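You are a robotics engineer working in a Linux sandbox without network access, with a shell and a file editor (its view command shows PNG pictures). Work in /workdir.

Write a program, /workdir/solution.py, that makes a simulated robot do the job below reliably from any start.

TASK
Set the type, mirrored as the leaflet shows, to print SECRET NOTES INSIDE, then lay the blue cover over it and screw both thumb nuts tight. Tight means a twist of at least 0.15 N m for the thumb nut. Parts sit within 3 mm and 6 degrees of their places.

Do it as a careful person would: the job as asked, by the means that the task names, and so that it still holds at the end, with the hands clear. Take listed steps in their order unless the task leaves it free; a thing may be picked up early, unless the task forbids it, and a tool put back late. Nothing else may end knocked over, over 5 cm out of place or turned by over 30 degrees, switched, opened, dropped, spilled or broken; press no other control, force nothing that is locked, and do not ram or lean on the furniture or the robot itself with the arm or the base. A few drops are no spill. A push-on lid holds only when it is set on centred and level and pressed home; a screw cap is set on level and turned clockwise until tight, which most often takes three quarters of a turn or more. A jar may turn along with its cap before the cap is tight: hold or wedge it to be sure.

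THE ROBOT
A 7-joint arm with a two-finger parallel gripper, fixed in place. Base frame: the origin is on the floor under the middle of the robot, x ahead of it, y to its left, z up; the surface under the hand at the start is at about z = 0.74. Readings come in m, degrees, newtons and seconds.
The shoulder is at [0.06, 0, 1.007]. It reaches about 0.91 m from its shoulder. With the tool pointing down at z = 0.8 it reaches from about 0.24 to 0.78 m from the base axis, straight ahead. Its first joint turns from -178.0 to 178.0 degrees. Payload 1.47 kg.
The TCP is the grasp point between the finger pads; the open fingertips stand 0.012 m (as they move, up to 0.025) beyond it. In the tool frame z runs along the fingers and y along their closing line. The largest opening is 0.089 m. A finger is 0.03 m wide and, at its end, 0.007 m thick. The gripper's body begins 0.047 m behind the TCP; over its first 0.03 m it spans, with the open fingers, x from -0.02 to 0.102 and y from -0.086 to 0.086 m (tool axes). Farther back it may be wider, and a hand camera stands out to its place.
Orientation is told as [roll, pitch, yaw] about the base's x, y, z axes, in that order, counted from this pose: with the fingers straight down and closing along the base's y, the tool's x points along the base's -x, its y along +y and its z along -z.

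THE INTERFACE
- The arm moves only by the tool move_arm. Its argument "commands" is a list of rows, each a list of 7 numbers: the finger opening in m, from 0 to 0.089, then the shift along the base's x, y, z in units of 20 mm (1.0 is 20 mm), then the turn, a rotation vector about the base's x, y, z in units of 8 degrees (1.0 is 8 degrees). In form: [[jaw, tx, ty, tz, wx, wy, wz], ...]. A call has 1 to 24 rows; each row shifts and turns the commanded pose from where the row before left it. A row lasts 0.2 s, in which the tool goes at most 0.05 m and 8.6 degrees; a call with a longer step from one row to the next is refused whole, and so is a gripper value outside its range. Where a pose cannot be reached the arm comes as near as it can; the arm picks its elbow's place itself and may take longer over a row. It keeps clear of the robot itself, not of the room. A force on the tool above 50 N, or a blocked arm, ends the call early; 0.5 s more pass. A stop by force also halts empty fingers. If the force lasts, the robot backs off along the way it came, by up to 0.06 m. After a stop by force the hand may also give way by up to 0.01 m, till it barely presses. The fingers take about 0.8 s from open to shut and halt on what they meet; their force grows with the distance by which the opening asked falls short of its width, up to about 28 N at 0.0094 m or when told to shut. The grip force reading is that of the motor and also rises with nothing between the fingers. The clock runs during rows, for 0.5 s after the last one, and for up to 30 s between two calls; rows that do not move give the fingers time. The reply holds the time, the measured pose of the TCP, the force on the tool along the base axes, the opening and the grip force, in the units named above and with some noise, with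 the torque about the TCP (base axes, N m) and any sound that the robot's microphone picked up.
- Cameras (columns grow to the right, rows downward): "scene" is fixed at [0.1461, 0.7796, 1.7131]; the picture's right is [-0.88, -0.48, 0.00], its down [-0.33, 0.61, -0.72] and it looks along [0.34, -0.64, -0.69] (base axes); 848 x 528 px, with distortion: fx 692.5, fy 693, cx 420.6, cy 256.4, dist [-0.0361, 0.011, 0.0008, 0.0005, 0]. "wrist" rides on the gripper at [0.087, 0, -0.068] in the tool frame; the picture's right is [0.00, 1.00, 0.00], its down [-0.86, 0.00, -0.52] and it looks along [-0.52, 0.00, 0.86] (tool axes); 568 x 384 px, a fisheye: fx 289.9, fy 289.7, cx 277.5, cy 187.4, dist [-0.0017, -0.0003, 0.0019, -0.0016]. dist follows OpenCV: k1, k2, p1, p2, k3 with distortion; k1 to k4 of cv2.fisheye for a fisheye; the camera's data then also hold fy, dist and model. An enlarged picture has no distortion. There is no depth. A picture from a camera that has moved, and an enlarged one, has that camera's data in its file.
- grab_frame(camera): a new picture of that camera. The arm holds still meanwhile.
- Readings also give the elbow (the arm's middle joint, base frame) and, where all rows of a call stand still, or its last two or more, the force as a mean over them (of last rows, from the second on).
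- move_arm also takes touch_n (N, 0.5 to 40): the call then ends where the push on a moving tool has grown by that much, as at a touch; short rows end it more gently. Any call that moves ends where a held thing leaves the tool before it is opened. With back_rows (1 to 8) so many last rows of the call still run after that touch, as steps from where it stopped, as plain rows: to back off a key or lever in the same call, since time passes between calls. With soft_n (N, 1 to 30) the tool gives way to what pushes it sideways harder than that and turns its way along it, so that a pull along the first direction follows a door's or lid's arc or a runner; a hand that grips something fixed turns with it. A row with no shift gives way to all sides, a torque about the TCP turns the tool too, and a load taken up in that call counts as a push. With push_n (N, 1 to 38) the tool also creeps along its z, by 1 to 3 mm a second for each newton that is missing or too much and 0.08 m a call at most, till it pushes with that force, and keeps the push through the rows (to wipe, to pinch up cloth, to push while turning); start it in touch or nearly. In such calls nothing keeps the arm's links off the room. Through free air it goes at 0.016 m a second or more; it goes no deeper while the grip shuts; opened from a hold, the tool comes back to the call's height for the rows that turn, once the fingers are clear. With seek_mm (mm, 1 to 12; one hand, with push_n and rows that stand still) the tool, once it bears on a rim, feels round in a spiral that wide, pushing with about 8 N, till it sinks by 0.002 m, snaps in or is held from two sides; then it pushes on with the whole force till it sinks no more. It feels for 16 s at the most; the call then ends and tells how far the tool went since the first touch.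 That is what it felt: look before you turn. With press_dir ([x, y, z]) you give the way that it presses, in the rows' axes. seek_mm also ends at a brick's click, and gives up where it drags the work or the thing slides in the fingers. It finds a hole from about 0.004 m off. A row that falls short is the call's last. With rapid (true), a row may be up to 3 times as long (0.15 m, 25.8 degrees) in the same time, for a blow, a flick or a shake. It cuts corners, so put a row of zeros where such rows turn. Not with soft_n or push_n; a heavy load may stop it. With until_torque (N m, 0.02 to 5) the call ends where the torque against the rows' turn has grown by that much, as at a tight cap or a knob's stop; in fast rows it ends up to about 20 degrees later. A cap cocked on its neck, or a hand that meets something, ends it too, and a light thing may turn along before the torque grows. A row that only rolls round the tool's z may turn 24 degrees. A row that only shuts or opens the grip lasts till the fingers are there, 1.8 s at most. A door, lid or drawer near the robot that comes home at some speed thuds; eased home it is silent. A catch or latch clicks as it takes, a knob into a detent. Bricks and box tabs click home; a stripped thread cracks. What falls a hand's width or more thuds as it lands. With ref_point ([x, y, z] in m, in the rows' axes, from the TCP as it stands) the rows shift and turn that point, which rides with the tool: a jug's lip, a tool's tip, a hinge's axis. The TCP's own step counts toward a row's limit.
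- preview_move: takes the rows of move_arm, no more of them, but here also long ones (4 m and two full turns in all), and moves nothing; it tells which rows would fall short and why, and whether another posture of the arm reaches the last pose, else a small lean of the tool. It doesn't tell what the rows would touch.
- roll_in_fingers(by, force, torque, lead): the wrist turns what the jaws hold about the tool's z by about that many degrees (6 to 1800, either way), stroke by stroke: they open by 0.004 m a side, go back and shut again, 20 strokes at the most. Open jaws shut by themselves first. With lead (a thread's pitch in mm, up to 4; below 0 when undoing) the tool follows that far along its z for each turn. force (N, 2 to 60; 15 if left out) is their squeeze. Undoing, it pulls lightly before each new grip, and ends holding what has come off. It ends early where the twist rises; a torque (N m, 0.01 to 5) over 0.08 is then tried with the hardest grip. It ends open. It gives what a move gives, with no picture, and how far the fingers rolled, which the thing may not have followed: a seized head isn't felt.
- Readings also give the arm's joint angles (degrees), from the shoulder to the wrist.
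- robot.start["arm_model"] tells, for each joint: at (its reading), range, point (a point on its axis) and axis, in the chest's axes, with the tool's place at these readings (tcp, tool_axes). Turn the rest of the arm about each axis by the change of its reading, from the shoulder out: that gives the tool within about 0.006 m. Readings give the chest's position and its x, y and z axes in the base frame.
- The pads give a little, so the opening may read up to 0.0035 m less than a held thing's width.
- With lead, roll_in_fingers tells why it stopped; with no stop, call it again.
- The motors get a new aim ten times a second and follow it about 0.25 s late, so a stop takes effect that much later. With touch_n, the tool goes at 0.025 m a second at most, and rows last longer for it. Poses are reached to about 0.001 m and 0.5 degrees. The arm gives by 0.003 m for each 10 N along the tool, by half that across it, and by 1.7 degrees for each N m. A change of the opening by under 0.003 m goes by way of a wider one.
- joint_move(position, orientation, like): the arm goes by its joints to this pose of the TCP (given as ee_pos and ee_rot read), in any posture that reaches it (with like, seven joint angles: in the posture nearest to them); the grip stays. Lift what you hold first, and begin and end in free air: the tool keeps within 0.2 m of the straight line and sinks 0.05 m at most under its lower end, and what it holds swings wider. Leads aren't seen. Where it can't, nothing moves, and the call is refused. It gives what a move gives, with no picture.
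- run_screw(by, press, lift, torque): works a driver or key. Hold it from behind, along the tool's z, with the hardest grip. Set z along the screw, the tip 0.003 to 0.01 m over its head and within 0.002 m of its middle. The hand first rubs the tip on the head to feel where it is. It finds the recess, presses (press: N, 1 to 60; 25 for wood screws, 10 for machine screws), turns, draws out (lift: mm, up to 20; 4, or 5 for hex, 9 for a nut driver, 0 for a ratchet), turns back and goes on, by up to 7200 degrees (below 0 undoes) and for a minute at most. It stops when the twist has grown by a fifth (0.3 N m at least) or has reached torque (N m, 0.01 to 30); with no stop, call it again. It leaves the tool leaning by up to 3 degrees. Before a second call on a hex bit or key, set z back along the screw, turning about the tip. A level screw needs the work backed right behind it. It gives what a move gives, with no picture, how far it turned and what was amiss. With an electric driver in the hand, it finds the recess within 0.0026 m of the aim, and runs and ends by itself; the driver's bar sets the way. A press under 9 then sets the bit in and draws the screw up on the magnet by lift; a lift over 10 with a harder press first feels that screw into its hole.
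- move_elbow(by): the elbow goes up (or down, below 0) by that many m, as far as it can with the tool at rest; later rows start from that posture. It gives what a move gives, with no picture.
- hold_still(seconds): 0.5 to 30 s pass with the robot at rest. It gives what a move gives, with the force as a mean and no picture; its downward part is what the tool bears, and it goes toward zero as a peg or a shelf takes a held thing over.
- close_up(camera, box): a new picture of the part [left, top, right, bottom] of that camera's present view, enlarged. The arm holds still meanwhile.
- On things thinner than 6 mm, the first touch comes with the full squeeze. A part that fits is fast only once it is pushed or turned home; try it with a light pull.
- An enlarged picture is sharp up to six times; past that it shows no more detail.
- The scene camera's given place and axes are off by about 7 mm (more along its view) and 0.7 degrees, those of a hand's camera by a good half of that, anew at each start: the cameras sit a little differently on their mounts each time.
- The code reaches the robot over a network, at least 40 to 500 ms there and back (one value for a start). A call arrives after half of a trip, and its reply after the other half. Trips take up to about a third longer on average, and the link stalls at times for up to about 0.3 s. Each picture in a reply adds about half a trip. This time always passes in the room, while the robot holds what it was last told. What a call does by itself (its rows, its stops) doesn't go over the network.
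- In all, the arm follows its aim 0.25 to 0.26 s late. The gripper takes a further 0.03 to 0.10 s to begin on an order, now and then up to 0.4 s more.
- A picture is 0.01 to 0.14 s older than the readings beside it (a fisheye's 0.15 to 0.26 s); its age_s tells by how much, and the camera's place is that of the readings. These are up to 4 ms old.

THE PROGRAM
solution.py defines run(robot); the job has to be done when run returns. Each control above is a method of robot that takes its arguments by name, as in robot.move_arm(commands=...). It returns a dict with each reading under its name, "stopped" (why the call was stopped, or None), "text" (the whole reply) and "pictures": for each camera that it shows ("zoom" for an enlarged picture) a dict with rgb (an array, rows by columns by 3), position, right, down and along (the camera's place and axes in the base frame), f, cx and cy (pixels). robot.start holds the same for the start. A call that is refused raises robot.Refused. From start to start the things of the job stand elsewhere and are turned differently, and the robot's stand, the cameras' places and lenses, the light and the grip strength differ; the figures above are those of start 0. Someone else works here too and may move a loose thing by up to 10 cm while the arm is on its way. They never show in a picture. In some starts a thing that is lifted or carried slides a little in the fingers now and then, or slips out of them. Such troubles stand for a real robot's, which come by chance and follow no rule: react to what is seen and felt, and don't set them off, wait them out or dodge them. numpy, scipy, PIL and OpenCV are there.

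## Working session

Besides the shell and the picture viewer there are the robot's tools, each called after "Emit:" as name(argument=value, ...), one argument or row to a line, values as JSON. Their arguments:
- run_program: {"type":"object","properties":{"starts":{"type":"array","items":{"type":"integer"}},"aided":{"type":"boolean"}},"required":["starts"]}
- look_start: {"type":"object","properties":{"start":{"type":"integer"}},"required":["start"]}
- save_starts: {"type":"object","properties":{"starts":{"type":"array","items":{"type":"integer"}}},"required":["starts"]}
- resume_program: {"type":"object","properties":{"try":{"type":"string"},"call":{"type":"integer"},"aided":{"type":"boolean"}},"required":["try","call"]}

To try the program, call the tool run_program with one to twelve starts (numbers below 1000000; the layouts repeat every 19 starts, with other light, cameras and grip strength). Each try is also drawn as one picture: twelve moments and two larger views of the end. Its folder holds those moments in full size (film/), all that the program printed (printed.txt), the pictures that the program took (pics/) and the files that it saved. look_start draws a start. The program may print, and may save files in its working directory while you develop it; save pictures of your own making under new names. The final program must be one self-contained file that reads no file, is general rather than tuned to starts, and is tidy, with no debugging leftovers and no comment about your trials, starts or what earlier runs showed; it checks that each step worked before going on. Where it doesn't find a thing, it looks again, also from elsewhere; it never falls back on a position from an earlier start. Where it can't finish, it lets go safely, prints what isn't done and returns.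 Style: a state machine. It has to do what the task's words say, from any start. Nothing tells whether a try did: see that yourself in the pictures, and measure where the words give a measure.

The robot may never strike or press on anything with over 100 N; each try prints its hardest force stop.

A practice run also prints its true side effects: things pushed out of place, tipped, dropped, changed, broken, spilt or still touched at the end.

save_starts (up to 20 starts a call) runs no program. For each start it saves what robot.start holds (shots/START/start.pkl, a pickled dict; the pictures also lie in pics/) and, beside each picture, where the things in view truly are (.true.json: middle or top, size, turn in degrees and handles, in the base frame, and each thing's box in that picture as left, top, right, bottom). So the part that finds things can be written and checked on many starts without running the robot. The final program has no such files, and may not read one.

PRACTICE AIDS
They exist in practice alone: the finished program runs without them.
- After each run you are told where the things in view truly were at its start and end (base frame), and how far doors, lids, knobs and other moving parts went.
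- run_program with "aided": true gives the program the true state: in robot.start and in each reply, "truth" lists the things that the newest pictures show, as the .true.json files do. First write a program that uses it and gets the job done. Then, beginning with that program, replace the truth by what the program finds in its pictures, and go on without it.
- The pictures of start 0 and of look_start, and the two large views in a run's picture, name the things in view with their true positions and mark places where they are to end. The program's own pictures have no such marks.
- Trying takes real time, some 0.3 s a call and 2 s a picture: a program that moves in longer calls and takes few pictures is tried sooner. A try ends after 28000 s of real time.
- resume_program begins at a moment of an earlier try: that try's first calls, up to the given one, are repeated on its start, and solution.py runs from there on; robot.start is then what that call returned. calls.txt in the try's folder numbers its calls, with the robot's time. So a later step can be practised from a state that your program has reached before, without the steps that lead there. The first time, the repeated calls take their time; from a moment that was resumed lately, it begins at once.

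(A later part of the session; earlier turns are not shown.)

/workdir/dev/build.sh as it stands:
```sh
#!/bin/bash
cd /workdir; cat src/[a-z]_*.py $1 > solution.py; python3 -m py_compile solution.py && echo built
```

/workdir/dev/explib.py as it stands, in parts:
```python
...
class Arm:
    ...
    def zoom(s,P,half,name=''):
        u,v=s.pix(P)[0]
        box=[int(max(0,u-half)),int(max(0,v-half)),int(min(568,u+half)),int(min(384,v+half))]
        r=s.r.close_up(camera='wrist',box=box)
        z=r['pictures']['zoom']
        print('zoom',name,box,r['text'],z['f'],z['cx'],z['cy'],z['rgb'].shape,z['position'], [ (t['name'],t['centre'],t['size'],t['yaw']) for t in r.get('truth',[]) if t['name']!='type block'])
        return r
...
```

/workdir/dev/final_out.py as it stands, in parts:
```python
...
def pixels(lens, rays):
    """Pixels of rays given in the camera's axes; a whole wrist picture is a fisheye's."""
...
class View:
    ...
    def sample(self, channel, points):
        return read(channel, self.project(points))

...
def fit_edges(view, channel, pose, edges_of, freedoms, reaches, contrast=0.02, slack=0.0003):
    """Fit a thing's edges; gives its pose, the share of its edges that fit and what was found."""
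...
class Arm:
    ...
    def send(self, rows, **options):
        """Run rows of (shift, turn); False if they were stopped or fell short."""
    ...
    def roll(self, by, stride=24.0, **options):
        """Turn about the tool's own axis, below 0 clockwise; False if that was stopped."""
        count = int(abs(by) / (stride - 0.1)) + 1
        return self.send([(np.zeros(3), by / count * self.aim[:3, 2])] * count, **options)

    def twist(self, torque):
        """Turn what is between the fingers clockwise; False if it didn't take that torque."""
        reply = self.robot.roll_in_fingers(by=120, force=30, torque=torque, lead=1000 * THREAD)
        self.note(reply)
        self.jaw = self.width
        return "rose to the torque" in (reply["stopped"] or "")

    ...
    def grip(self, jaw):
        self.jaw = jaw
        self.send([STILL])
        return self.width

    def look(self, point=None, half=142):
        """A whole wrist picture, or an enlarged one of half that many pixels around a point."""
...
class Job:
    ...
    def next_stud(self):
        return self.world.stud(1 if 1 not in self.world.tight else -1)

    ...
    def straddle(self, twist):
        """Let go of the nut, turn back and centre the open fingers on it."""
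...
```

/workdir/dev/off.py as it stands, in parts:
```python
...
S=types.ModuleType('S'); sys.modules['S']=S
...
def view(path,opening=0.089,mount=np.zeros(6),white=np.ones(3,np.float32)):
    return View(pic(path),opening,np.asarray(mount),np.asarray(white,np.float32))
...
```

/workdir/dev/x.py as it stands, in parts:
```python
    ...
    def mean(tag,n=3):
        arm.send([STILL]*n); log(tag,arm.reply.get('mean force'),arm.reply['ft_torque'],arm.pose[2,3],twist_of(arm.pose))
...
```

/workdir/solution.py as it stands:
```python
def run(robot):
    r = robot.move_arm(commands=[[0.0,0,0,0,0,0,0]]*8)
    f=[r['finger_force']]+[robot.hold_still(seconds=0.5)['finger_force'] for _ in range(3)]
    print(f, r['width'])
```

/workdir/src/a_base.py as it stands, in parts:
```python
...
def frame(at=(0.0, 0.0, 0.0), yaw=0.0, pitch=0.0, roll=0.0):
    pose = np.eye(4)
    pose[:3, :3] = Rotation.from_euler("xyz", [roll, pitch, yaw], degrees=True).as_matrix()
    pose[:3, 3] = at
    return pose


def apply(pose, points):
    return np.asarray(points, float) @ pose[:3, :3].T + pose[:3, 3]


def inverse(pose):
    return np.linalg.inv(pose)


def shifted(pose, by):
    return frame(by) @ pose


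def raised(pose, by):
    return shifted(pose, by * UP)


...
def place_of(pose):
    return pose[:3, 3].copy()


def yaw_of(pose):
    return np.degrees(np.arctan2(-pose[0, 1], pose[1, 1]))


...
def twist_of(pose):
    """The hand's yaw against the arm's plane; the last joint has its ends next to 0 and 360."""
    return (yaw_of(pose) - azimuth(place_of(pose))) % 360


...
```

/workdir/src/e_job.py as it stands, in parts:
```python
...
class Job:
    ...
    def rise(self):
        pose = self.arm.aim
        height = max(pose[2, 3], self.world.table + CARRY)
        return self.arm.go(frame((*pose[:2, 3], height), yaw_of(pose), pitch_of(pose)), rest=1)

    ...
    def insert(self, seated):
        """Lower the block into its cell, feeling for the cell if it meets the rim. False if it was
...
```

```bash
cd /workdir && grep -h -o '{[^{}]*nut[^{}]*}' shots/*/pics/*.true.json | head -3; grep -rh "nut" shots/*/pics/*.true.json | head -3 | cut -c1-300; grep -h "N m" runs/007_start0/printed.txt | head -5 | cut -c1-300; grep -h "nut" runs/00[3-9]*/printed.txt | head -8 | cut -c1-400; grep -n "def stud_depth" -A32 src/b_vision.py
```

```text
roll 64.5 t 246.1 p [0.5634, -0.1204, 0.7881] [0.1, 0.1, 6.1] F [0.1, 0.4, 0.0] T [0.01, -0.02, -0.01] w 0.0141 0.1 q [20.0, 29.1, -35.2, 116.2, 24.7, 42.2, 143.4] ['mean force: [-0.2, 0.01, -0.06]', 'fingers rolled: 286.0', 'strokes: 4', 'stopped: it turns too hard, or the strokes slip, at about 0.
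zoom nut [228, 99, 322, 193] 5.80 times; it has an f, cx and cy of its own 1681.0 299.0 535.2 (568, 568, 3) [ 0.5054 -0.2203  0.9038] []
zoom nut [229, 96, 323, 190] 5.78 times; it has an f, cx and cy of its own 1676.6 292.9 552.7 (568, 568, 3) [ 0.6    -0.1614  0.9044] []
zoom nut [231, 97, 325, 191] 5.78 times; it has an f, cx and cy of its own 1676.6 280.8 546.3 (568, 568, 3) [ 0.5342 -0.0936  0.904 ] []
zoom nut [231, 90, 325, 184] 5.75 times; it has an f, cx and cy of its own 1665.5 280.8 587.3 (568, 568, 3) [ 0.4965 -0.1155  0.8943] []
zoom nut [232, 159, 326, 253] 5.88 times; it has an f, cx and cy of its own 1703.7 274.6 170.2 (568, 568, 3) [ 0.4959 -0.0868  0.8695] []
zoom nut held [219, 195, 339, 315] 4.32 times; it has an f, cx and cy of its own 1253.2 276.5 -33.0 (568, 568, 3) [ 0.4963 -0.0858  0.908 ] []
zoom nut over [217, 187, 337, 307] 4.39 times; it has an f, cx and cy of its own 1272.2 286.4 1.5 (568, 568, 3) [ 0.5695 -0.0312  0.8735] []
zoom nut on [216, 189, 336, 309] 4.37 times; it has an f, cx and cy of its own 1265.8 290.9 -7.1 (568, 568, 3) [ 0.57   -0.0315  0.8674] []
464:def stud_depth(view, near):
465-    """How far the stud's grey end lies below the top of the nut, or None if it doesn't show."""
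466-    def far_rim(view, pose):
467-        edges = nut_edges(view, pose)
468-        return edges[edges[:, 0, 2] > NUT_HEIGHT / 2]
469-
470-    fits = [fit_edges(view, view.tint / 200, raised(near, by), far_rim, (0, 1), (0.003, 0.0015),
471-                      0.01, 0.0006) for by in (0, 0.003)]
472-    pose, share, _ = max(fits, key=lambda fit: fit[1])
473-    sight = apply(inverse(pose), view.eye) - NUT_HEIGHT * UP
474-    hole = grid(*[np.linspace(-0.004, 0.004, 33)] * 2, [NUT_HEIGHT])
475-    grey = hole[view.sample(view.warmth, apply(pose, hole)) < 0.12]
476-    log("stud", share, len(grey))  #DBG
477-    if share < 0.4 or len(grey) < 100:
478-        return None
479-    along = grey[:, :2] @ sight[:2] / np.linalg.norm(sight[:2])
480-    log("stud ends", np.percentile(along, [2, 50, 98]) * 1000, sight[2] / np.linalg.norm(sight[:2]))  #DBG
481-    return (np.percentile(along, 2) + STUD_END) * sight[2] / np.linalg.norm(sight[:2])
482-
483-
484-def fit_held_block(view, letter, expected):
485-    """Where a block sits in the fingers, by the two ends of its wooden flank and by its letter.
486-    One picture doesn't tell how low it hangs, so its foot keeps the height that is expected."""
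487-    rest = letter_misfit(view, letter, view.hand @ expected)
488-    taps = np.linspace(-2, 2, 9)
489-    weights = taps * np.exp(-taps ** 2 / 2) / 2.3
490-    edges = np.array([(FOOT[0][0] + FOOT_BEVEL, 0, 0), (RUBBER[0][0], 0, RUBBER[0][2])])
491-    edges = edges[:, None, None] + grid([0.0], np.linspace(-0.006, 0.006, 7), [0.0])
492-    flank = apply(view.hand @ expected, edges[0, 0] + (0.001, 0, 0.016))
493-    warmth = np.minimum(view.warmth / max(np.median(view.sample(view.warmth, flank)), 0.2), 1)
494-    tint = view.tint / max(2 * np.median(view.sample(view.tint, flank)), 40)
495-
496-    def pose_of(x):
```

```bash
cd /workdir && cat > dev/x13.py <<'EOF'

# dev: how tight does the nut get
def _torque():
    def tighten_nut(self):
        arm,w=self.arm,self.world
        def yaw(tag):
            seat = raised(self.next_stud(), NUT_SEAT)
            ray = CAMERA_AXES @ (apply(inverse(arm.pose), place_of(seat)+NUT_HEIGHT*UP) - CAMERA_AT)
            m = pixels(arm.lens, ray)
            r = arm.robot.close_up(camera="wrist", box=[int(x) for x in (*(m-48),*(m+48))]); arm.calls+=1
            log("NUT", tag, round(twist_of(arm.pose),1), 'grip', r.get('finger_force'), [ {k:v for k,v in t.items() if k!='box'} for t in r.get('truth',[]) if 'nut' in t['name']], [t['name'] for t in r.get('truth',[])][:5])
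        def torque():
            return np.mean([arm.robot.hold_still(seconds=0.5)['ft_torque'][2] for _ in range(5)])
        yaw('after stroke')
        for tq in (0.4,0.17,0.15):
            self.straddle(250); ok=arm.twist(tq); log('TW',tq,ok,arm.reply['stopped'],arm.reply.get('fingers rolled')); yaw('twist')
        self.straddle(200); arm.grip(0.0); yaw('gripped'); log('FF',arm.reply['finger_force'])
        for k in range(20):
            arm.send([(np.zeros(3),3*arm.aim[:3,2])]+[STILL]); log('T',round(twist_of(arm.pose),1),round(torque(),3),arm.width)
        yaw('undone')
        for k in range(32):
            arm.send([(np.zeros(3),-3*arm.aim[:3,2])]+[STILL]); log('T',round(twist_of(arm.pose),1),round(torque(),3),arm.width)
            if k%2: yaw('step')
        arm.grip(NUT_OPENING); yaw('end'); self.rise()
    Job.tighten_nut=tighten_nut
_torque()
EOF
sh dev/build.sh "dev/notype.py dev/x13.py"
```

```text
built
```

Emit:
run_program(
  starts=[51,48],
  aided=true,
)

```text
start 51: the program ran to its end; ended at 851 s after 616 calls; force stops 0; side effects: none; picture: runs/039_start51/film.png
truly, at the start (base frame, m): type block middle [0.396, 0.161, 0.756], turned 170.0 degrees; type block middle [0.359, -0.07, 0.756], turned 135.0 degrees; type block middle [0.621, 0.234, 0.756], turned -142.0 degrees; type block middle [0.431, -0.144, 0.756], turned -174.0 degrees; type block middle [0.381, 0.034, 0.756], turned -155.0 degrees; type block middle [0.524, 0.327, 0.756], turned 87.0 degrees; type block middle [0.428, -0.268, 0.756], turned 110.0 degrees; type block middle [0.617, -0.122, 0.756], turned 82.0 degrees; type block middle [0.566, 0.396, 0.756], turned 83.0 degrees; type block middle [0.68, -0.161, 0.756], turned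 4.0 degrees; type block middle [0.411, -0.091, 0.756], turned -74.0 degrees; type block middle [0.473, 0.27, 0.756], turned -21.0 degrees; type block middle [0.65, -0.256, 0.756], turned -128.0 degrees; type block middle [0.595, 0.31, 0.756], turned 172.0 degrees; type block middle [0.474, 0.465, 0.756], turned 170.0 degrees; type block middle [0.43, 0.058, 0.756], turned -175.0 degrees
truly, at the end (base frame, m): type block middle [0.396, 0.161, 0.756], turned 170.0 degrees; type block middle [0.359, -0.07, 0.756], turned 135.0 degrees; type block middle [0.621, 0.234, 0.756], turned -142.0 degrees; type block middle [0.431, -0.144, 0.756], turned -174.0 degrees; type block middle [0.381, 0.034, 0.756], turned -155.0 degrees; type block middle [0.524, 0.327, 0.756], turned 87.0 degrees; type block middle [0.428, -0.268, 0.756], turned 110.0 degrees; type block middle [0.617, -0.122, 0.756], turned 82.0 degrees; type block middle [0.566, 0.396, 0.756], turned 83.0 degrees; type block middle [0.68, -0.161, 0.756], turned 4.0 degrees; type block middle [0.411, -0.091, 0.756], turned -74.0 degrees; type block middle [0.473, 0.27, 0.756], turned -21.0 degrees; type block middle [0.65, -0.256, 0.756], turned -128.0 degrees; type block middle [0.595, 0.31, 0.756], turned 172.0 degrees; type block middle [0.474, 0.465, 0.756], turned 170.0 degrees; type block middle [0.43, 0.058, 0.756], turned -175.0 degrees

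start 48: the program ran to its end; ended at 837 s after 563 calls; force stops 0; side effects: none; picture: runs/039_start48/film.png
truly, at the start (base frame, m): type block middle [0.452, -0.295, 0.756], turned -61.0 degrees; type block middle [0.414, 0.019, 0.756], turned -153.0 degrees; type block middle [0.585, 0.243, 0.756], turned -127.0 degrees; type block middle [0.577, -0.07, 0.756], turned -175.0 degrees; type block middle [0.499, -0.121, 0.756], turned 11.0 degrees; type block middle [0.582, 0.375, 0.756], turned 44.0 degrees; type block middle [0.672, -0.254, 0.756], turned 140.0 degrees; type block middle [0.431, 0.082, 0.756], turned -51.0 degrees; type block middle [0.365, 0.248, 0.756], turned -172.0 degrees; type block middle [0.621, 0.444, 0.756], turned 75.0 degrees; type block middle [0.498, -0.203, 0.756], turned 85.0 degrees; type block middle [0.522, 0.228, 0.756], turned 53.0 degrees; type block middle [0.427, 0.185, 0.756], turned -34.0 degrees; type block middle [0.721, 0.378, 0.756], turned 131.0 degrees; type block middle [0.439, 0.337, 0.756], turned -140.0 degrees; type block middle [0.39, 0.45, 0.756], turned 119.0 degrees
truly, at the end (base frame, m): type block middle [0.452, -0.295, 0.756], turned -61.0 degrees; type block middle [0.414, 0.019, 0.756], turned -153.0 degrees; type block middle [0.585, 0.243, 0.756], turned -127.0 degrees; type block middle [0.577, -0.07, 0.756], turned -175.0 degrees; type block middle [0.499, -0.121, 0.756], turned 11.0 degrees; type block middle [0.582, 0.375, 0.756], turned 44.0 degrees; type block middle [0.672, -0.254, 0.756], turned 140.0 degrees; type block middle [0.431, 0.082, 0.756], turned -51.0 degrees; type block middle [0.365, 0.248, 0.756], turned -172.0 degrees; type block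 middle [0.621, 0.444, 0.756], turned 75.0 degrees; type block middle [0.498, -0.203, 0.756], turned 85.0 degrees; type block middle [0.522, 0.228, 0.756], turned 53.0 degrees; type block middle [0.427, 0.185, 0.756], turned -34.0 degrees; type block middle [0.721, 0.378, 0.756], turned 131.0 degrees; type block middle [0.439, 0.337, 0.756], turned -140.0 degrees; type block middle [0.39, 0.45, 0.756], turned 119.0 degrees
```

```bash
cd /workdir; for s in 51 48; do echo == $s; grep "^NUT\|^TW\|^FF" runs/039_start$s/log.txt | head -9 | cut -c1-330; grep "^T " runs/039_start$s/log.txt | awk '{printf "%s:%s ", $2,$3}'; echo; done
```

```text
== 51
NUT after stroke 302.0 grip None [] ['type block', 'type block', 'type block', 'type block', 'type block']
TW 0.4 False None 120.0
NUT twist 130.1 grip None [] ['type block', 'type block', 'type block', 'type block', 'type block']
TW 0.17 True the twist at the wrist rose to the torque asked for 2.0
NUT twist 240.4 grip None [] ['type block', 'type block', 'type block', 'type block', 'type block']
TW 0.15 True the twist at the wrist rose to the torque asked for 2.0
NUT twist 240.2 grip None [] ['type block', 'type block', 'type block', 'type block', 'type block']
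NUT gripped 200.1 grip None [] ['type block', 'type block', 'type block', 'type block', 'type block']
FF 20.9
203.1:0.024 206.1:0.07 209.2:0.044 212.0:-0.026 214.9:-0.096 217.9:-0.072 220.9:-0.06 224.2:-0.062 227.0:-0.038 230.0:-0.02 233.4:0.01 236.3:0.012 239.5:0.078 242.3:0.002 244.7:-0.092 247.8:-0.086 251.1:-0.068 253.8:-0.068 257.3:-0.056 260.2:-0.05 257.4:0.048 254.4:0.07 251.4:0.042 248.4:0.062 245.6:0.086 242.7:0.08 239.7:0.076 236.8:0.062 233.7:0.074 230.5:0.064 227.5:0.02 224.5:0.004 221.5:-0.008 218.6:-0.042 215.4:-0.02 212.5:0.088 209.4:0.148 206.6:0.074 203.3:0.09 200.5:0.014 197.3:0.016 194.2:0.0 191.4:-0.026 188.4:-0.02 185.5:-0.058 182.6:0.062 179.5:0.136 176.6:0.072 173.5:0.032 170.2:0.06 167.4:-0.002 164.4:-0.034 
== 48
NUT after stroke 320.3 grip None [] ['type block', 'type block', 'type block', 'type block', 'type block']
TW 0.4 False None 120.0
NUT twist 130.1 grip None [] ['type block', 'type block', 'type block', 'type block', 'type block']
TW 0.17 True the twist at the wrist rose to the torque asked for 0.0
NUT twist 249.4 grip None [] ['type block', 'type block', 'type block', 'type block', 'type block']
TW 0.15 True the twist at the wrist rose to the torque asked for 0.0
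NUT twist 249.9 grip None [] ['type block', 'type block', 'type block', 'type block', 'type block']
NUT gripped 199.8 grip None [] ['type block', 'type block', 'type block', 'type block', 'type block']
FF 27.9
202.5:-0.06 205.7:-0.026 208.8:-0.06 211.5:0.024 214.9:0.018 217.9:0.084 220.8:0.072 223.6:-0.028 226.2:-0.056 229.3:-0.094 232.4:-0.068 235.8:-0.054 238.9:-0.034 241.6:-0.052 244.6:-0.034 247.7:-0.018 250.9:-0.02 253.8:-0.014 256.6:-0.014 259.8:-0.008 257.1:-0.034 254.0:-0.012 250.9:-0.01 248.1:0.004 244.8:-0.004 242.0:0.028 239.0:0.048 236.2:0.056 233.0:0.018 230.3:0.064 227.4:0.074 224.2:0.122 221.4:0.132 218.5:0.098 215.5:0.166 212.2:0.098 209.0:0.042 206.1:-0.028 203.1:-0.006 200.0:-0.074 196.8:-0.024 194.2:-0.034 191.3:0.074 188.5:0.12 185.6:0.124 182.1:0.09 179.2:0.044 175.8:-0.03 173.2:-0.032 170.1:-0.032 167.1:-0.104 164.2:-0.068 
```

```bash
cd /workdir && ls runs/039_start51/pics/*zoom.png | tail -24 | head -8; python3 - <<'EOF'
import glob,cv2,numpy as np
ims=[]
for s in (51,48):
    fs=sorted(glob.glob(f'/workdir/runs/039_start{s}/pics/*zoom.png'))
    for f in (fs[-1],fs[-19],fs[-20]):
        im=cv2.imread(f); ims.append(cv2.resize(im,(480,480)))
cv2.imwrite('/workdir/dev/m.png',np.vstack([np.hstack(ims[:3]),np.hstack(ims[3:])]))
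EOF
```

```text
runs/039_start51/pics/303_zoom.png
runs/039_start51/pics/306_zoom.png
runs/039_start51/pics/310_zoom.png
runs/039_start51/pics/314_zoom.png
runs/039_start51/pics/318_zoom.png
runs/039_start51/pics/322_zoom.png
runs/039_start51/pics/447_zoom.png
runs/039_start51/pics/460_zoom.png
```

View /workdir/dev/m.png

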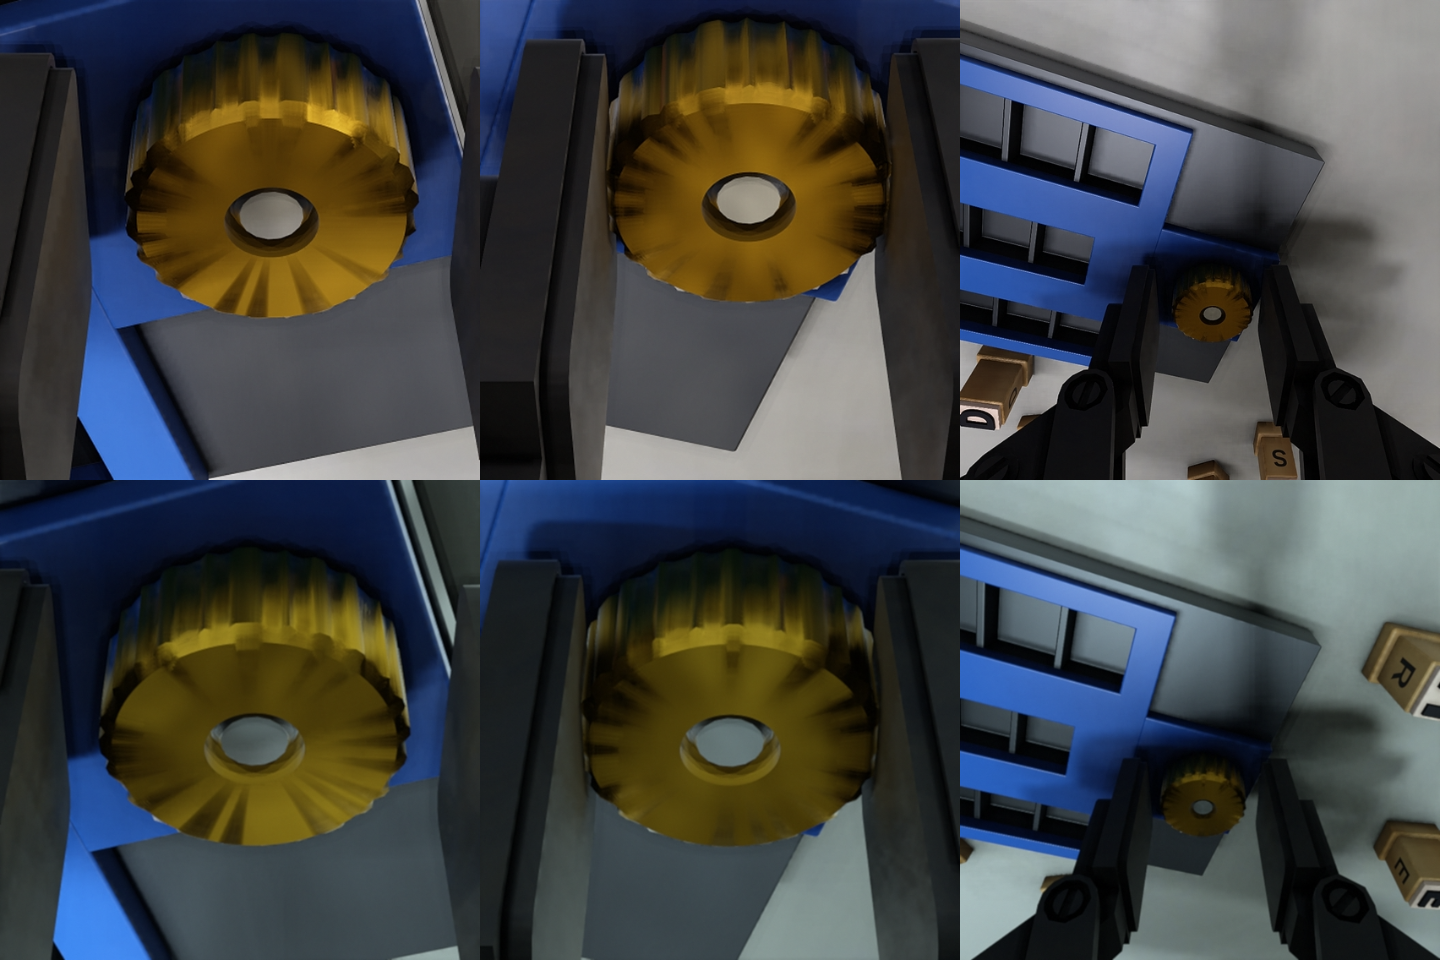

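```bash
cd /workdir && sed -n 1,60p dev/off.py; grep -n "^class View" -A62 src/b_vision.py; grep -n "def nut_edges" -A22 src/b_vision.py
```

```text
import sys,json,glob,time,os; import numpy as np, cv2
import types
S=types.ModuleType('S'); sys.modules['S']=S
exec(''.join(open(f).read() for f in sorted(glob.glob('/workdir/src/[a-z]_*.py'))),S.__dict__)
globals().update({k:v for k,v in S.__dict__.items() if not k.startswith('__')})
def pic(path):
    d=json.load(open(path[:-4]+'.json')); d['rgb']=cv2.imread(path)[:,:,::-1].copy(); return d
def view(path,opening=0.089,mount=np.zeros(6),white=np.ones(3,np.float32)):
    return View(pic(path),opening,np.asarray(mount),np.asarray(white,np.float32))
def white_of(path):
    rgb=pic(path)['rgb'][60:230,120:450].reshape(-1,3).astype(np.float32); w=np.median(rgb/(rgb.mean(1,keepdims=True)+1e-3),0); return w
def draw(v,pts,img=None,col=(255,0,255)):
    img=v.picture['rgb'].copy() if img is None else img
    for p in v.project(pts):
        if np.all(np.abs(p)<1e4): cv2.circle(img,(int(round(p[0]*8)),int(round(p[1]*8))),8,col,-1,cv2.LINE_AA,3)
    return img
def sheet(ims,cols,out='dev/m.png',scale=1.0):
    h=max(i.shape[0] for i in ims); w=max(i.shape[1] for i in ims)
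    ims=[np.pad(i,((0,h-i.shape[0]),(0,w-i.shape[1]),(0,0))) for i in ims]
    while len(ims)%cols: ims.append(ims[0]*0)
    m=np.vstack([np.hstack(ims[k:k+cols]) for k in range(0,len(ims),cols)])
    if scale!=1: m=cv2.resize(m,None,fx=scale,fy=scale,interpolation=cv2.INTER_AREA)
    cv2.imwrite(out,m[:,:,::-1])
15:class View:
16-    """A wrist picture with its camera, corrected for how the camera really sits."""
17-
18-    def __init__(self, picture, opening, mount, white):
19-        self.picture = picture
20-        rgb = cv2.GaussianBlur(np.asarray(picture["rgb"], np.float32) / white, (0, 0), 0.6)
21-        self.grey = rgb.mean(2)
22-        self.light = self.grey / (cv2.GaussianBlur(self.grey, (0, 0), 15) + 12)
23-        self.tint = rgb[..., 0] - rgb[..., 2]
24-        self.warmth = self.tint / (rgb[..., 0] + rgb[..., 2] + 16)
25-        self.blue = np.clip(-self.warmth, 0, None)
26-        u, _, vt = np.linalg.svd([picture["right"], picture["down"], picture["along"]])
27-        self.given_axes = u @ vt
28-        self.hand = np.eye(4)
29-        self.hand[:3, :3] = self.given_axes.T @ CAMERA_AXES
30-        self.hand[:3, 3] = picture["position"] - self.hand[:3, :3] @ CAMERA_AT
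31-        self.set_mount(mount)
32-        self.clear = np.ones(self.grey.shape, np.float32)
33-        for box in hand_boxes(opening)[:6]:
34-            self.hide(apply(self.hand, corners(box + [[-0.001], [0.001]])))
35-
36-    def copy(self):
37-        twin = copy(self)
38-        twin.clear = self.clear.copy()
39-        return twin
40-
41-    def set_mount(self, mount):
42-        self.axes = Rotation.from_rotvec(mount[3:]).as_matrix() @ self.given_axes
43-        self.eye = np.asarray(self.picture["position"]) + mount[:3] @ self.given_axes
44-
45-    def project(self, points):
46-        return pixels(self.picture, (np.asarray(points) - self.eye) @ self.axes.T)
47-
48-    def scale(self, point):
49-        """Pixels for each m at that point."""
50-        return self.picture["f"] / np.linalg.norm(point - self.eye, axis=-1)
51-
52-    def silhouette(self, points):
53-        mask = np.zeros(self.grey.shape, np.uint8)
54-        hull = cv2.convexHull(np.round(self.project(points) * 8).astype(np.int32))
55-        return cv2.fillConvexPoly(mask, hull, 1, shift=3) > 0
56-
57-    def hide(self, points):
58-        """Mark what a convex thing with these corners covers."""
59-        self.clear[self.silhouette(points)] = 0
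60-
61-    def sample(self, channel, points):
62-        return read(channel, self.project(points))
63-
64-    def sees(self, points):
65-        return self.sample(self.clear, points) > 0.99
66-
67-    def chart(self, channel, middle, half, step):
68-        """A channel and its clear part as seen from straight above, x to the right, y down."""
69-        line = np.arange(-round(half / step), round(half / step) + 1) * step
70-        points = np.stack([*np.meshgrid(line, line), np.zeros((len(line),) * 2)], -1) + middle
71-        uv = self.project(points).astype(np.float32)
72-        return (cv2.remap(channel, uv, None, cv2.INTER_LINEAR, borderMode=cv2.BORDER_REPLICATE),
73-                cv2.remap(self.clear, uv, None, cv2.INTER_LINEAR) > 0.99, points)
74-
75-    def footprint(self, z):
76-        """Middle and half width of what an enlarged picture shows at that height."""
77-        lens = self.picture
149:def nut_edges(view, pose):
150-    rim = np.stack([circle(NUT_RADIUS - 0.0003, NUT_HEIGHT - 0.0005, 72), circle(1, 0, 72)], 1)
151-    return inward(lowered_walls(view, pose, rim, NUT_HEIGHT - 0.001))
152-
153-
154-def trace(view, channel, pose, edges, reach, contrast):
155-    """Find each edge across its direction; gives the points found, their pixels and normals."""
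156-    points, rising = apply(pose, edges[:, 0]), edges[:, 1] @ pose[:3, :3].T
157-    uv = view.project(points)
158-    along = view.project(points + 1e-4 * np.cross(pose[:3, 2], rising)) - uv
159-    along /= np.linalg.norm(along, axis=1, keepdims=True)
160-    normal = along[:, ::-1] * [-1, 1]
161-    normal *= np.sign(((view.project(points + 1e-4 * rising) - uv) * normal).sum(1))[:, None]
162-    reach = max(2.0, reach * view.scale(place_of(pose)))
163-    steps = np.arange(-reach, reach + 0.01, 0.25)
164-    line = uv[:, None] + steps[:, None] * normal[:, None]
165-    profile = sum(read(channel, line + k * along[:, None]) for k in (-1.5, 0, 1.5)) / 3
166-    slope = gaussian_filter1d(np.gradient(profile, steps, axis=1), 2, axis=1)
167-    seen = (read(view.clear, line) > 0.99).all(1)
168-    peak = slope.argmax(1).clip(1, len(steps) - 2)
169-    a, b, c = (slope[np.arange(len(peak)), peak + k] for k in (-1, 0, 1))
170-    offset = steps[peak] + 0.25 * np.clip(0.5 * (a - c) / (a - 2 * b + c - 1e-9), -1, 1)
171-    good = seen & (b > contrast) & (peak > 1) & (peak < len(steps) - 2)
```

```bash
cd /workdir && cat > dev/flute.py <<'EOF'
import sys; sys.path.insert(0,'/workdir/dev')
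from off import *
S.log=lambda *a:None
def nut_pose(v):
    best=None
    for dz in (0,):
        g=frame((*place_of(v.hand)[:2],0.74+NUT_SEAT))
        for dx,dy in ((0,0),(0.003,0),(-0.003,0),(0,0.003),(0,-0.003)):
            p,share,_=fit_edges(v,v.tint/200,shifted(g,(dx,dy,0)),nut_edges,(0,1),(0.005,0.003,0.0015,0.001),0.01,0.0006)
            if best is None or share>best[1]: best=(p,share)
    return best
def spectrum(v,pose,Ns):
    s=apply(inverse(pose),v.eye); a0=np.arctan2(s[1],s[0])
    a=a0+np.radians(np.arange(-55,55,0.25)); w=np.hanning(len(a))
    prof=np.mean([np.log(v.sample(v.grey,apply(pose,np.c_[0.0132*np.cos(a),0.0132*np.sin(a),np.full(len(a),z)]))+5) for z in np.linspace(0.005,0.0105,12)],0)
    prof=prof-gaussian_filter1d(prof,40)
    return np.array([(prof*w*np.exp(-1j*N*a)).sum()/w.sum() for N in Ns])
if __name__=='__main__':
    for s in (51,48):
        fs=sorted(glob.glob(f'/workdir/runs/039_start{s}/pics/*zoom.png'))[-19:]
        Ns=np.arange(16,64); tot=0; out=[]
        for f in fs:
            v=view(f,0.027); p,sh=nut_pose(v); sp=spectrum(v,p,Ns); tot=tot+abs(sp); out.append((round(twist_of(v.hand)),round(sh,2),sp))
        print(s,[(int(Ns[k]),round(tot[k],2)) for k in np.argsort(-tot)[:6]])
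        for N in (24,30):
            print(N,[(t,sh,round(float(-np.degrees(np.angle(sp[N-16]))/N),1)) for t,sh,sp in out])
EOF
python3 dev/flute.py
```

```text
51 [(26, np.float64(1.07)), (27, np.float64(1.02)), (25, np.float64(1.02)), (28, np.float64(0.89)), (24, np.float64(0.85)), (29, np.float64(0.72))]
24 [(200, np.float64(0.82), -6.2), (260, np.float64(0.65), -4.7), (254, np.float64(0.63), 6.8), (248, np.float64(0.61), -0.2), (243, np.float64(0.69), -1.7), (237, np.float64(0.66), -3.6), (231, np.float64(0.68), -4.7), (224, np.float64(0.68), -5.2), (219, np.float64(0.68), -4.1), (212, np.float64(0.59), -5.3), (206, np.float64(0.78), -5.4), (200, np.float64(0.77), -5.5), (194, np.float64(0.78), -6.3), (188, np.float64(0.77), -4.3), (183, np.float64(0.75), -4.6), (177, np.float64(0.87), -6.7), (170, np.float64(0.83), -7.1), (164, np.float64(0.71), -6.2), (164, np.float64(0.85), 6.7)]
30 [(200, np.float64(0.82), -1.8), (260, np.float64(0.65), -1.2), (254, np.float64(0.63), -4.7), (248, np.float64(0.61), 0.8), (243, np.float64(0.69), -1.0), (237, np.float64(0.66), -3.3), (231, np.float64(0.68), -5.6), (224, np.float64(0.68), 4.6), (219, np.float64(0.68), 4.7), (212, np.float64(0.59), 2.7), (206, np.float64(0.78), 0.6), (200, np.float64(0.77), -0.9), (194, np.float64(0.78), -2.2), (188, np.float64(0.77), -2.1), (183, np.float64(0.75), -4.0), (177, np.float64(0.87), 5.3), (170, np.float64(0.83), 4.4), (164, np.float64(0.71), 3.0), (164, np.float64(0.85), 2.1)]
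48 [(19, np.float64(0.98)), (20, np.float64(0.95)), (18, np.float64(0.85)), (21, np.float64(0.8)), (17, np.float64(0.61)), (22, np.float64(0.6))]
24 [(200, np.float64(0.57), 7.0), (260, np.float64(0.59), 6.0), (254, np.float64(0.57), 0.8), (248, np.float64(0.6), -5.1), (242, np.float64(0.6), 4.4), (236, np.float64(0.63), -0.4), (230, np.float64(0.63), -5.3), (224, np.float64(0.57), 6.9), (218, np.float64(0.56), 5.6), (212, np.float64(0.61), 6.5), (206, np.float64(0.65), 6.5), (200, np.float64(0.65), 6.6), (194, np.float64(0.63), -7.1), (188, np.float64(0.6), -5.6), (182, np.float64(0.63), 6.5), (176, np.float64(0.63), 6.5), (170, np.float64(0.65), -7.0), (164, np.float64(0.63), 7.3), (164, np.float64(0.63), -6.3)]
30 [(200, np.float64(0.57), -2.2), (260, np.float64(0.59), 2.3), (254, np.float64(0.57), -3.3), (248, np.float64(0.6), 2.7), (242, np.float64(0.6), -3.3), (236, np.float64(0.63), 3.5), (230, np.float64(0.63), -2.4), (224, np.float64(0.57), 0.2), (218, np.float64(0.56), -3.1), (212, np.float64(0.61), -3.1), (206, np.float64(0.65), -3.2), (200, np.float64(0.65), -2.4), (194, np.float64(0.63), -1.8), (188, np.float64(0.6), -2.0), (182, np.float64(0.63), -2.2), (176, np.float64(0.63), -0.1), (170, np.float64(0.65), 2.2), (164, np.float64(0.63), -0.2), (164, np.float64(0.63), -0.0)]
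```

```bash
cd /workdir && cat > dev/x13.py <<'EOF'

# dev: how tight does the nut get
def _torque():
    def spectrum(v,pose,N=24):
        s=apply(inverse(pose),v.eye); a0=np.arctan2(s[1],s[0])
        a=a0+np.radians(np.arange(-55,55,0.25)); w=np.hanning(len(a))
        prof=np.mean([np.log(v.sample(v.grey,apply(pose,np.c_[0.0132*np.cos(a),0.0132*np.sin(a),np.full(len(a),z)]))+5) for z in np.linspace(0.005,0.0105,12)],0)
        prof=prof-gaussian_filter1d(prof,40)
        return -np.degrees(np.angle((prof*w*np.exp(-1j*N*a)).sum()))/N
    def tighten_nut(self):
        arm,w=self.arm,self.world
        def yaw(tag):
            self.straddle(250)
            seat = raised(self.next_stud(), NUT_SEAT)
            v=arm.look(place_of(seat)+NUT_HEIGHT*UP,48)
            p,share,_=fit_edges(v,v.tint/200,frame(place_of(seat)),nut_edges,(0,1),(0.003,0.0015,0.001),0.01,0.0006)
            log("NUT", tag, 'phase', round(spectrum(v,p),1), 'plate', round(yaw_of(w.plate),2), round(share,2))
        def fast(by,stride,**o):
            self.straddle(335 if by<0 else 200); arm.grip(0.0)
            try: ok=arm.roll(by,stride,**o)
            except arm.robot.Refused as e: ok=str(e)[:150]
            yaw(f'roll {by} {stride} {o} {ok}')
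        def twist(tq):
            ok=arm.twist(tq); yaw(f'twist {tq} {ok} {arm.reply.get("fingers rolled")}')
        yaw('after stroke')
        fast(60,24)
        for tq in (0.09,0.12,0.15,0.17,0.2,0.24,0.4,0.4): twist(tq)
        fast(-300,8); fast(-300,24); fast(-300,24); fast(-280,70,rapid=True); fast(-280,70,rapid=True)
        self.rise()
    Job.tighten_nut=tighten_nut
    # the nut alone is enough
_torque()
EOF
sh dev/build.sh "dev/notype.py dev/x13.py"
```

```text
built
```

Emit:
run_program(
  starts=[51,45,48],
)

```text
start 51: the program ran to its end; ended at 716 s after 418 calls; force stops 0; side effects: none; picture: runs/040_start51/film.png
truly, at the start (base frame, m): type block middle [0.396, 0.161, 0.756], turned 170.0 degrees; type block middle [0.359, -0.07, 0.756], turned 135.0 degrees; type block middle [0.621, 0.234, 0.756], turned -142.0 degrees; type block middle [0.431, -0.144, 0.756], turned -174.0 degrees; type block middle [0.381, 0.034, 0.756], turned -155.0 degrees; type block middle [0.524, 0.327, 0.756], turned 87.0 degrees; type block middle [0.428, -0.268, 0.756], turned 110.0 degrees; type block middle [0.617, -0.122, 0.756], turned 82.0 degrees; type block middle [0.566, 0.396, 0.756], turned 83.0 degrees; type block middle [0.68, -0.161, 0.756], turned 4.0 degrees; type block middle [0.411, -0.091, 0.756], turned -74.0 degrees; type block middle [0.473, 0.27, 0.756], turned -21.0 degrees; type block middle [0.65, -0.256, 0.756], turned -128.0 degrees; type block middle [0.595, 0.31, 0.756], turned 172.0 degrees; type block middle [0.474, 0.465, 0.756], turned 170.0 degrees; type block middle [0.43, 0.058, 0.756], turned -175.0 degrees
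truly, at the end (base frame, m): type block middle [0.396, 0.161, 0.756], turned 170.0 degrees; type block middle [0.359, -0.07, 0.756], turned 135.0 degrees; type block middle [0.621, 0.234, 0.756], turned -142.0 degrees; type block middle [0.431, -0.144, 0.756], turned -174.0 degrees; type block middle [0.381, 0.034, 0.756], turned -155.0 degrees; type block middle [0.524, 0.327, 0.756], turned 87.0 degrees; type block middle [0.428, -0.268, 0.756], turned 110.0 degrees; type block middle [0.617, -0.122, 0.756], turned 82.0 degrees; type block middle [0.566, 0.396, 0.756], turned 83.0 degrees; type block middle [0.68, -0.161, 0.756], turned 4.0 degrees; type block middle [0.411, -0.091, 0.756], turned -74.0 degrees; type block middle [0.473, 0.27, 0.756], turned -21.0 degrees; type block middle [0.65, -0.256, 0.756], turned -128.0 degrees; type block middle [0.595, 0.31, 0.756], turned 172.0 degrees; type block middle [0.474, 0.465, 0.756], turned 170.0 degrees; type block middle [0.43, 0.058, 0.756], turned -175.0 degrees

start 45: the program ran to its end; ended at 669 s after 387 calls; force stops 0; side effects: none; picture: runs/040_start45/film.png
truly, at the start (base frame, m): type block middle [0.739, -0.204, 0.756], turned -78.0 degrees; type block middle [0.406, 0.028, 0.756], turned 26.0 degrees; type block middle [0.524, 0.236, 0.756], turned 99.0 degrees; type block middle [0.675, -0.269, 0.756], turned 147.0 degrees; type block middle [0.756, -0.1, 0.756], turned -15.0 degrees; type block middle [0.631, 0.389, 0.756], turned -14.0 degrees; type block middle [0.475, 0.151, 0.756], turned -21.0 degrees; type block middle [0.788, -0.159, 0.756], turned -160.0 degrees; type block middle [0.629, 0.316, 0.756], turned -162.0 degrees; type block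 middle [0.58, 0.266, 0.756], turned -20.0 degrees; type block middle [0.45, 0.083, 0.756], turned -19.0 degrees; type block middle [0.577, 0.475, 0.756], turned 60.0 degrees; type block middle [0.504, -0.164, 0.756], turned -5.0 degrees; type block middle [0.444, 0.244, 0.756], turned -8.0 degrees; type block middle [0.523, 0.474, 0.756], turned -23.0 degrees; type block middle [0.629, 0.231, 0.756], turned -98.0 degrees
truly, at the end (base frame, m): type block middle [0.739, -0.204, 0.756], turned -78.0 degrees; type block middle [0.406, 0.028, 0.756], turned 26.0 degrees; type block middle [0.524, 0.236, 0.756], turned 99.0 degrees; type block middle [0.675, -0.269, 0.756], turned 147.0 degrees; type block middle [0.756, -0.1, 0.756], turned -15.0 degrees; type block middle [0.631, 0.389, 0.756], turned -14.0 degrees; type block middle [0.475, 0.151, 0.756], turned -21.0 degrees; type block middle [0.788, -0.159, 0.756], turned -160.0 degrees; type block middle [0.629, 0.316, 0.756], turned -162.0 degrees; type block middle [0.58, 0.266, 0.756], turned -20.0 degrees; type block middle [0.45, 0.083, 0.756], turned -19.0 degrees; type block middle [0.577, 0.475, 0.756], turned 60.0 degrees; type block middle [0.504, -0.164, 0.756], turned -5.0 degrees; type block middle [0.444, 0.244, 0.756], turned -8.0 degrees; type block middle [0.523, 0.474, 0.756], turned -23.0 degrees; type block middle [0.629, 0.231, 0.756], turned -98.0 degrees

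start 48: the program ran to its end; ended at 625 s after 342 calls; force stops 0; side effects: none; picture: runs/040_start48/film.png
truly, at the start (base frame, m): type block middle [0.452, -0.295, 0.756], turned -61.0 degrees; type block middle [0.414, 0.019, 0.756], turned -153.0 degrees; type block middle [0.585, 0.243, 0.756], turned -127.0 degrees; type block middle [0.577, -0.07, 0.756], turned -175.0 degrees; type block middle [0.499, -0.121, 0.756], turned 11.0 degrees; type block middle [0.582, 0.375, 0.756], turned 44.0 degrees; type block middle [0.672, -0.254, 0.756], turned 140.0 degrees; type block middle [0.431, 0.082, 0.756], turned -51.0 degrees; type block middle [0.365, 0.248, 0.756], turned -172.0 degrees; type block middle [0.621, 0.444, 0.756], turned 75.0 degrees; type block middle [0.498, -0.203, 0.756], turned 85.0 degrees; type block middle [0.522, 0.228, 0.756], turned 53.0 degrees; type block middle [0.427, 0.185, 0.756], turned -34.0 degrees; type block middle [0.721, 0.378, 0.756], turned 131.0 degrees; type block middle [0.439, 0.337, 0.756], turned -140.0 degrees; type block middle [0.39, 0.45, 0.756], turned 119.0 degrees
truly, at the end (base frame, m): type block middle [0.452, -0.295, 0.756], turned -61.0 degrees; type block middle [0.414, 0.019, 0.756], turned -153.0 degrees; type block middle [0.585, 0.243, 0.756], turned -127.0 degrees; type block middle [0.577, -0.07, 0.756], turned -175.0 degrees; type block middle [0.499, -0.121, 0.756], turned 11.0 degrees; type block middle [0.582, 0.375, 0.756], turned 44.0 degrees; type block middle [0.672, -0.254, 0.756], turned 140.0 degrees; type block middle [0.431, 0.082, 0.756], turned -51.0 degrees; type block middle [0.365, 0.248, 0.756], turned -172.0 degrees; type block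 middle [0.621, 0.444, 0.756], turned 75.0 degrees; type block middle [0.498, -0.203, 0.756], turned 85.0 degrees; type block middle [0.522, 0.228, 0.756], turned 53.0 degrees; type block middle [0.427, 0.185, 0.756], turned -34.0 degrees; type block middle [0.439, 0.337, 0.756], turned -140.0 degrees; type block middle [0.39, 0.45, 0.756], turned 119.0 degrees; slotted cover middle [0.519, 0.08, 0.758], turned -91.0 degrees
```

```bash
cd /workdir; for s in 51 45 48; do echo == $s; grep "^NUT" runs/040_start$s/log.txt | cut -c5-140; done
```

```text
== 51
after stroke phase 6.6 plate -89.97 0.82
roll 60 24 {} True phase -6.8 plate -89.79 0.83
twist 0.09 True 2.0 phase -6.4 plate -89.93 0.89
twist 0.12 True 2.0 phase -7.1 plate -89.93 0.86
twist 0.15 True 2.0 phase 7.2 plate -90.07 0.83
twist 0.17 True 2.0 phase -7.1 plate -90.07 0.88
twist 0.2 True 2.0 phase 7.4 plate -90.19 0.88
twist 0.24 False 120.0 phase 6.8 plate -90.19 0.78
twist 0.4 False 120.0 phase 6.1 plate -90.15 0.85
twist 0.4 False 120.0 phase 5.9 plate -90.27 0.81
roll -300 8 {} True phase 4.9 plate -90.18 0.81
roll -300 24 {} True phase 4.5 plate -89.73 0.85
roll -300 24 {} True phase 3.8 plate -89.9 0.86
roll -280 70 {'rapid': True} row 1 steps farther than a row can; nothing moved phase 4.1 plate -90.0 0.88
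roll -280 70 {'rapid': True} row 1 steps farther than a row can; nothing moved phase 4.4 plate -89.89 0.82
== 45
after stroke phase 0.3 plate -90.5 0.85
roll 60 24 {} True phase -7.3 plate -90.5 0.94
twist 0.09 True 41.0 phase 4.2 plate -90.5 0.88
twist 0.12 True 1.0 phase 1.4 plate -90.64 0.85
twist 0.15 True 1.0 phase -0.8 plate -90.62 0.85
twist 0.17 True 2.0 phase -2.1 plate -90.71 0.86
twist 0.2 True 17.0 phase -4.8 plate -90.62 0.9
twist 0.24 True 21.0 phase -6.5 plate -90.71 0.93
twist 0.4 False 120.0 phase 7.5 plate -90.73 0.88
twist 0.4 False 120.0 phase 6.0 plate -90.65 0.93
roll -300 8 {} True phase 6.0 plate -90.79 0.92
roll -300 24 {} True phase 4.7 plate -91.1 0.94
roll -300 24 {} True phase 3.2 plate -91.02 0.93
roll -280 70 {'rapid': True} row 1 steps farther than a row can; nothing moved phase 3.3 plate -91.51 0.94
roll -280 70 {'rapid': True} row 1 steps farther than a row can; nothing moved phase 3.0 plate -91.54 0.89
== 48
after stroke phase -1.9 plate -89.67 0.83
roll 60 24 {} True phase -6.2 plate -89.63 0.83
twist 0.09 True 41.0 phase -1.5 plate -89.65 0.79
twist 0.12 True 2.0 phase 2.3 plate -89.55 0.86
twist 0.15 True 2.0 phase -2.3 plate -89.6 0.85
twist 0.17 True 13.0 phase -2.9 plate -89.57 0.92
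twist 0.2 True 17.0 phase 6.2 plate -89.63 0.81
twist 0.24 True 21.0 phase 2.1 plate -89.75 0.85
twist 0.4 False 120.0 phase 2.0 plate -89.83 0.75
twist 0.4 False 120.0 phase -0.1 plate -89.79 0.78
roll -300 8 {} True phase 0.5 plate -90.23 0.82
roll -300 24 {} True phase -1.8 plate -90.57 0.86
roll -300 24 {} True phase -2.0 plate -91.06 0.86
roll -280 70 {'rapid': True} row 1 steps farther than a row can; nothing moved phase -3.5 plate -91.07 0.82
roll -280 70 {'rapid': True} row 1 steps farther than a row can; nothing moved phase -3.2 plate -91.08 0.79
```

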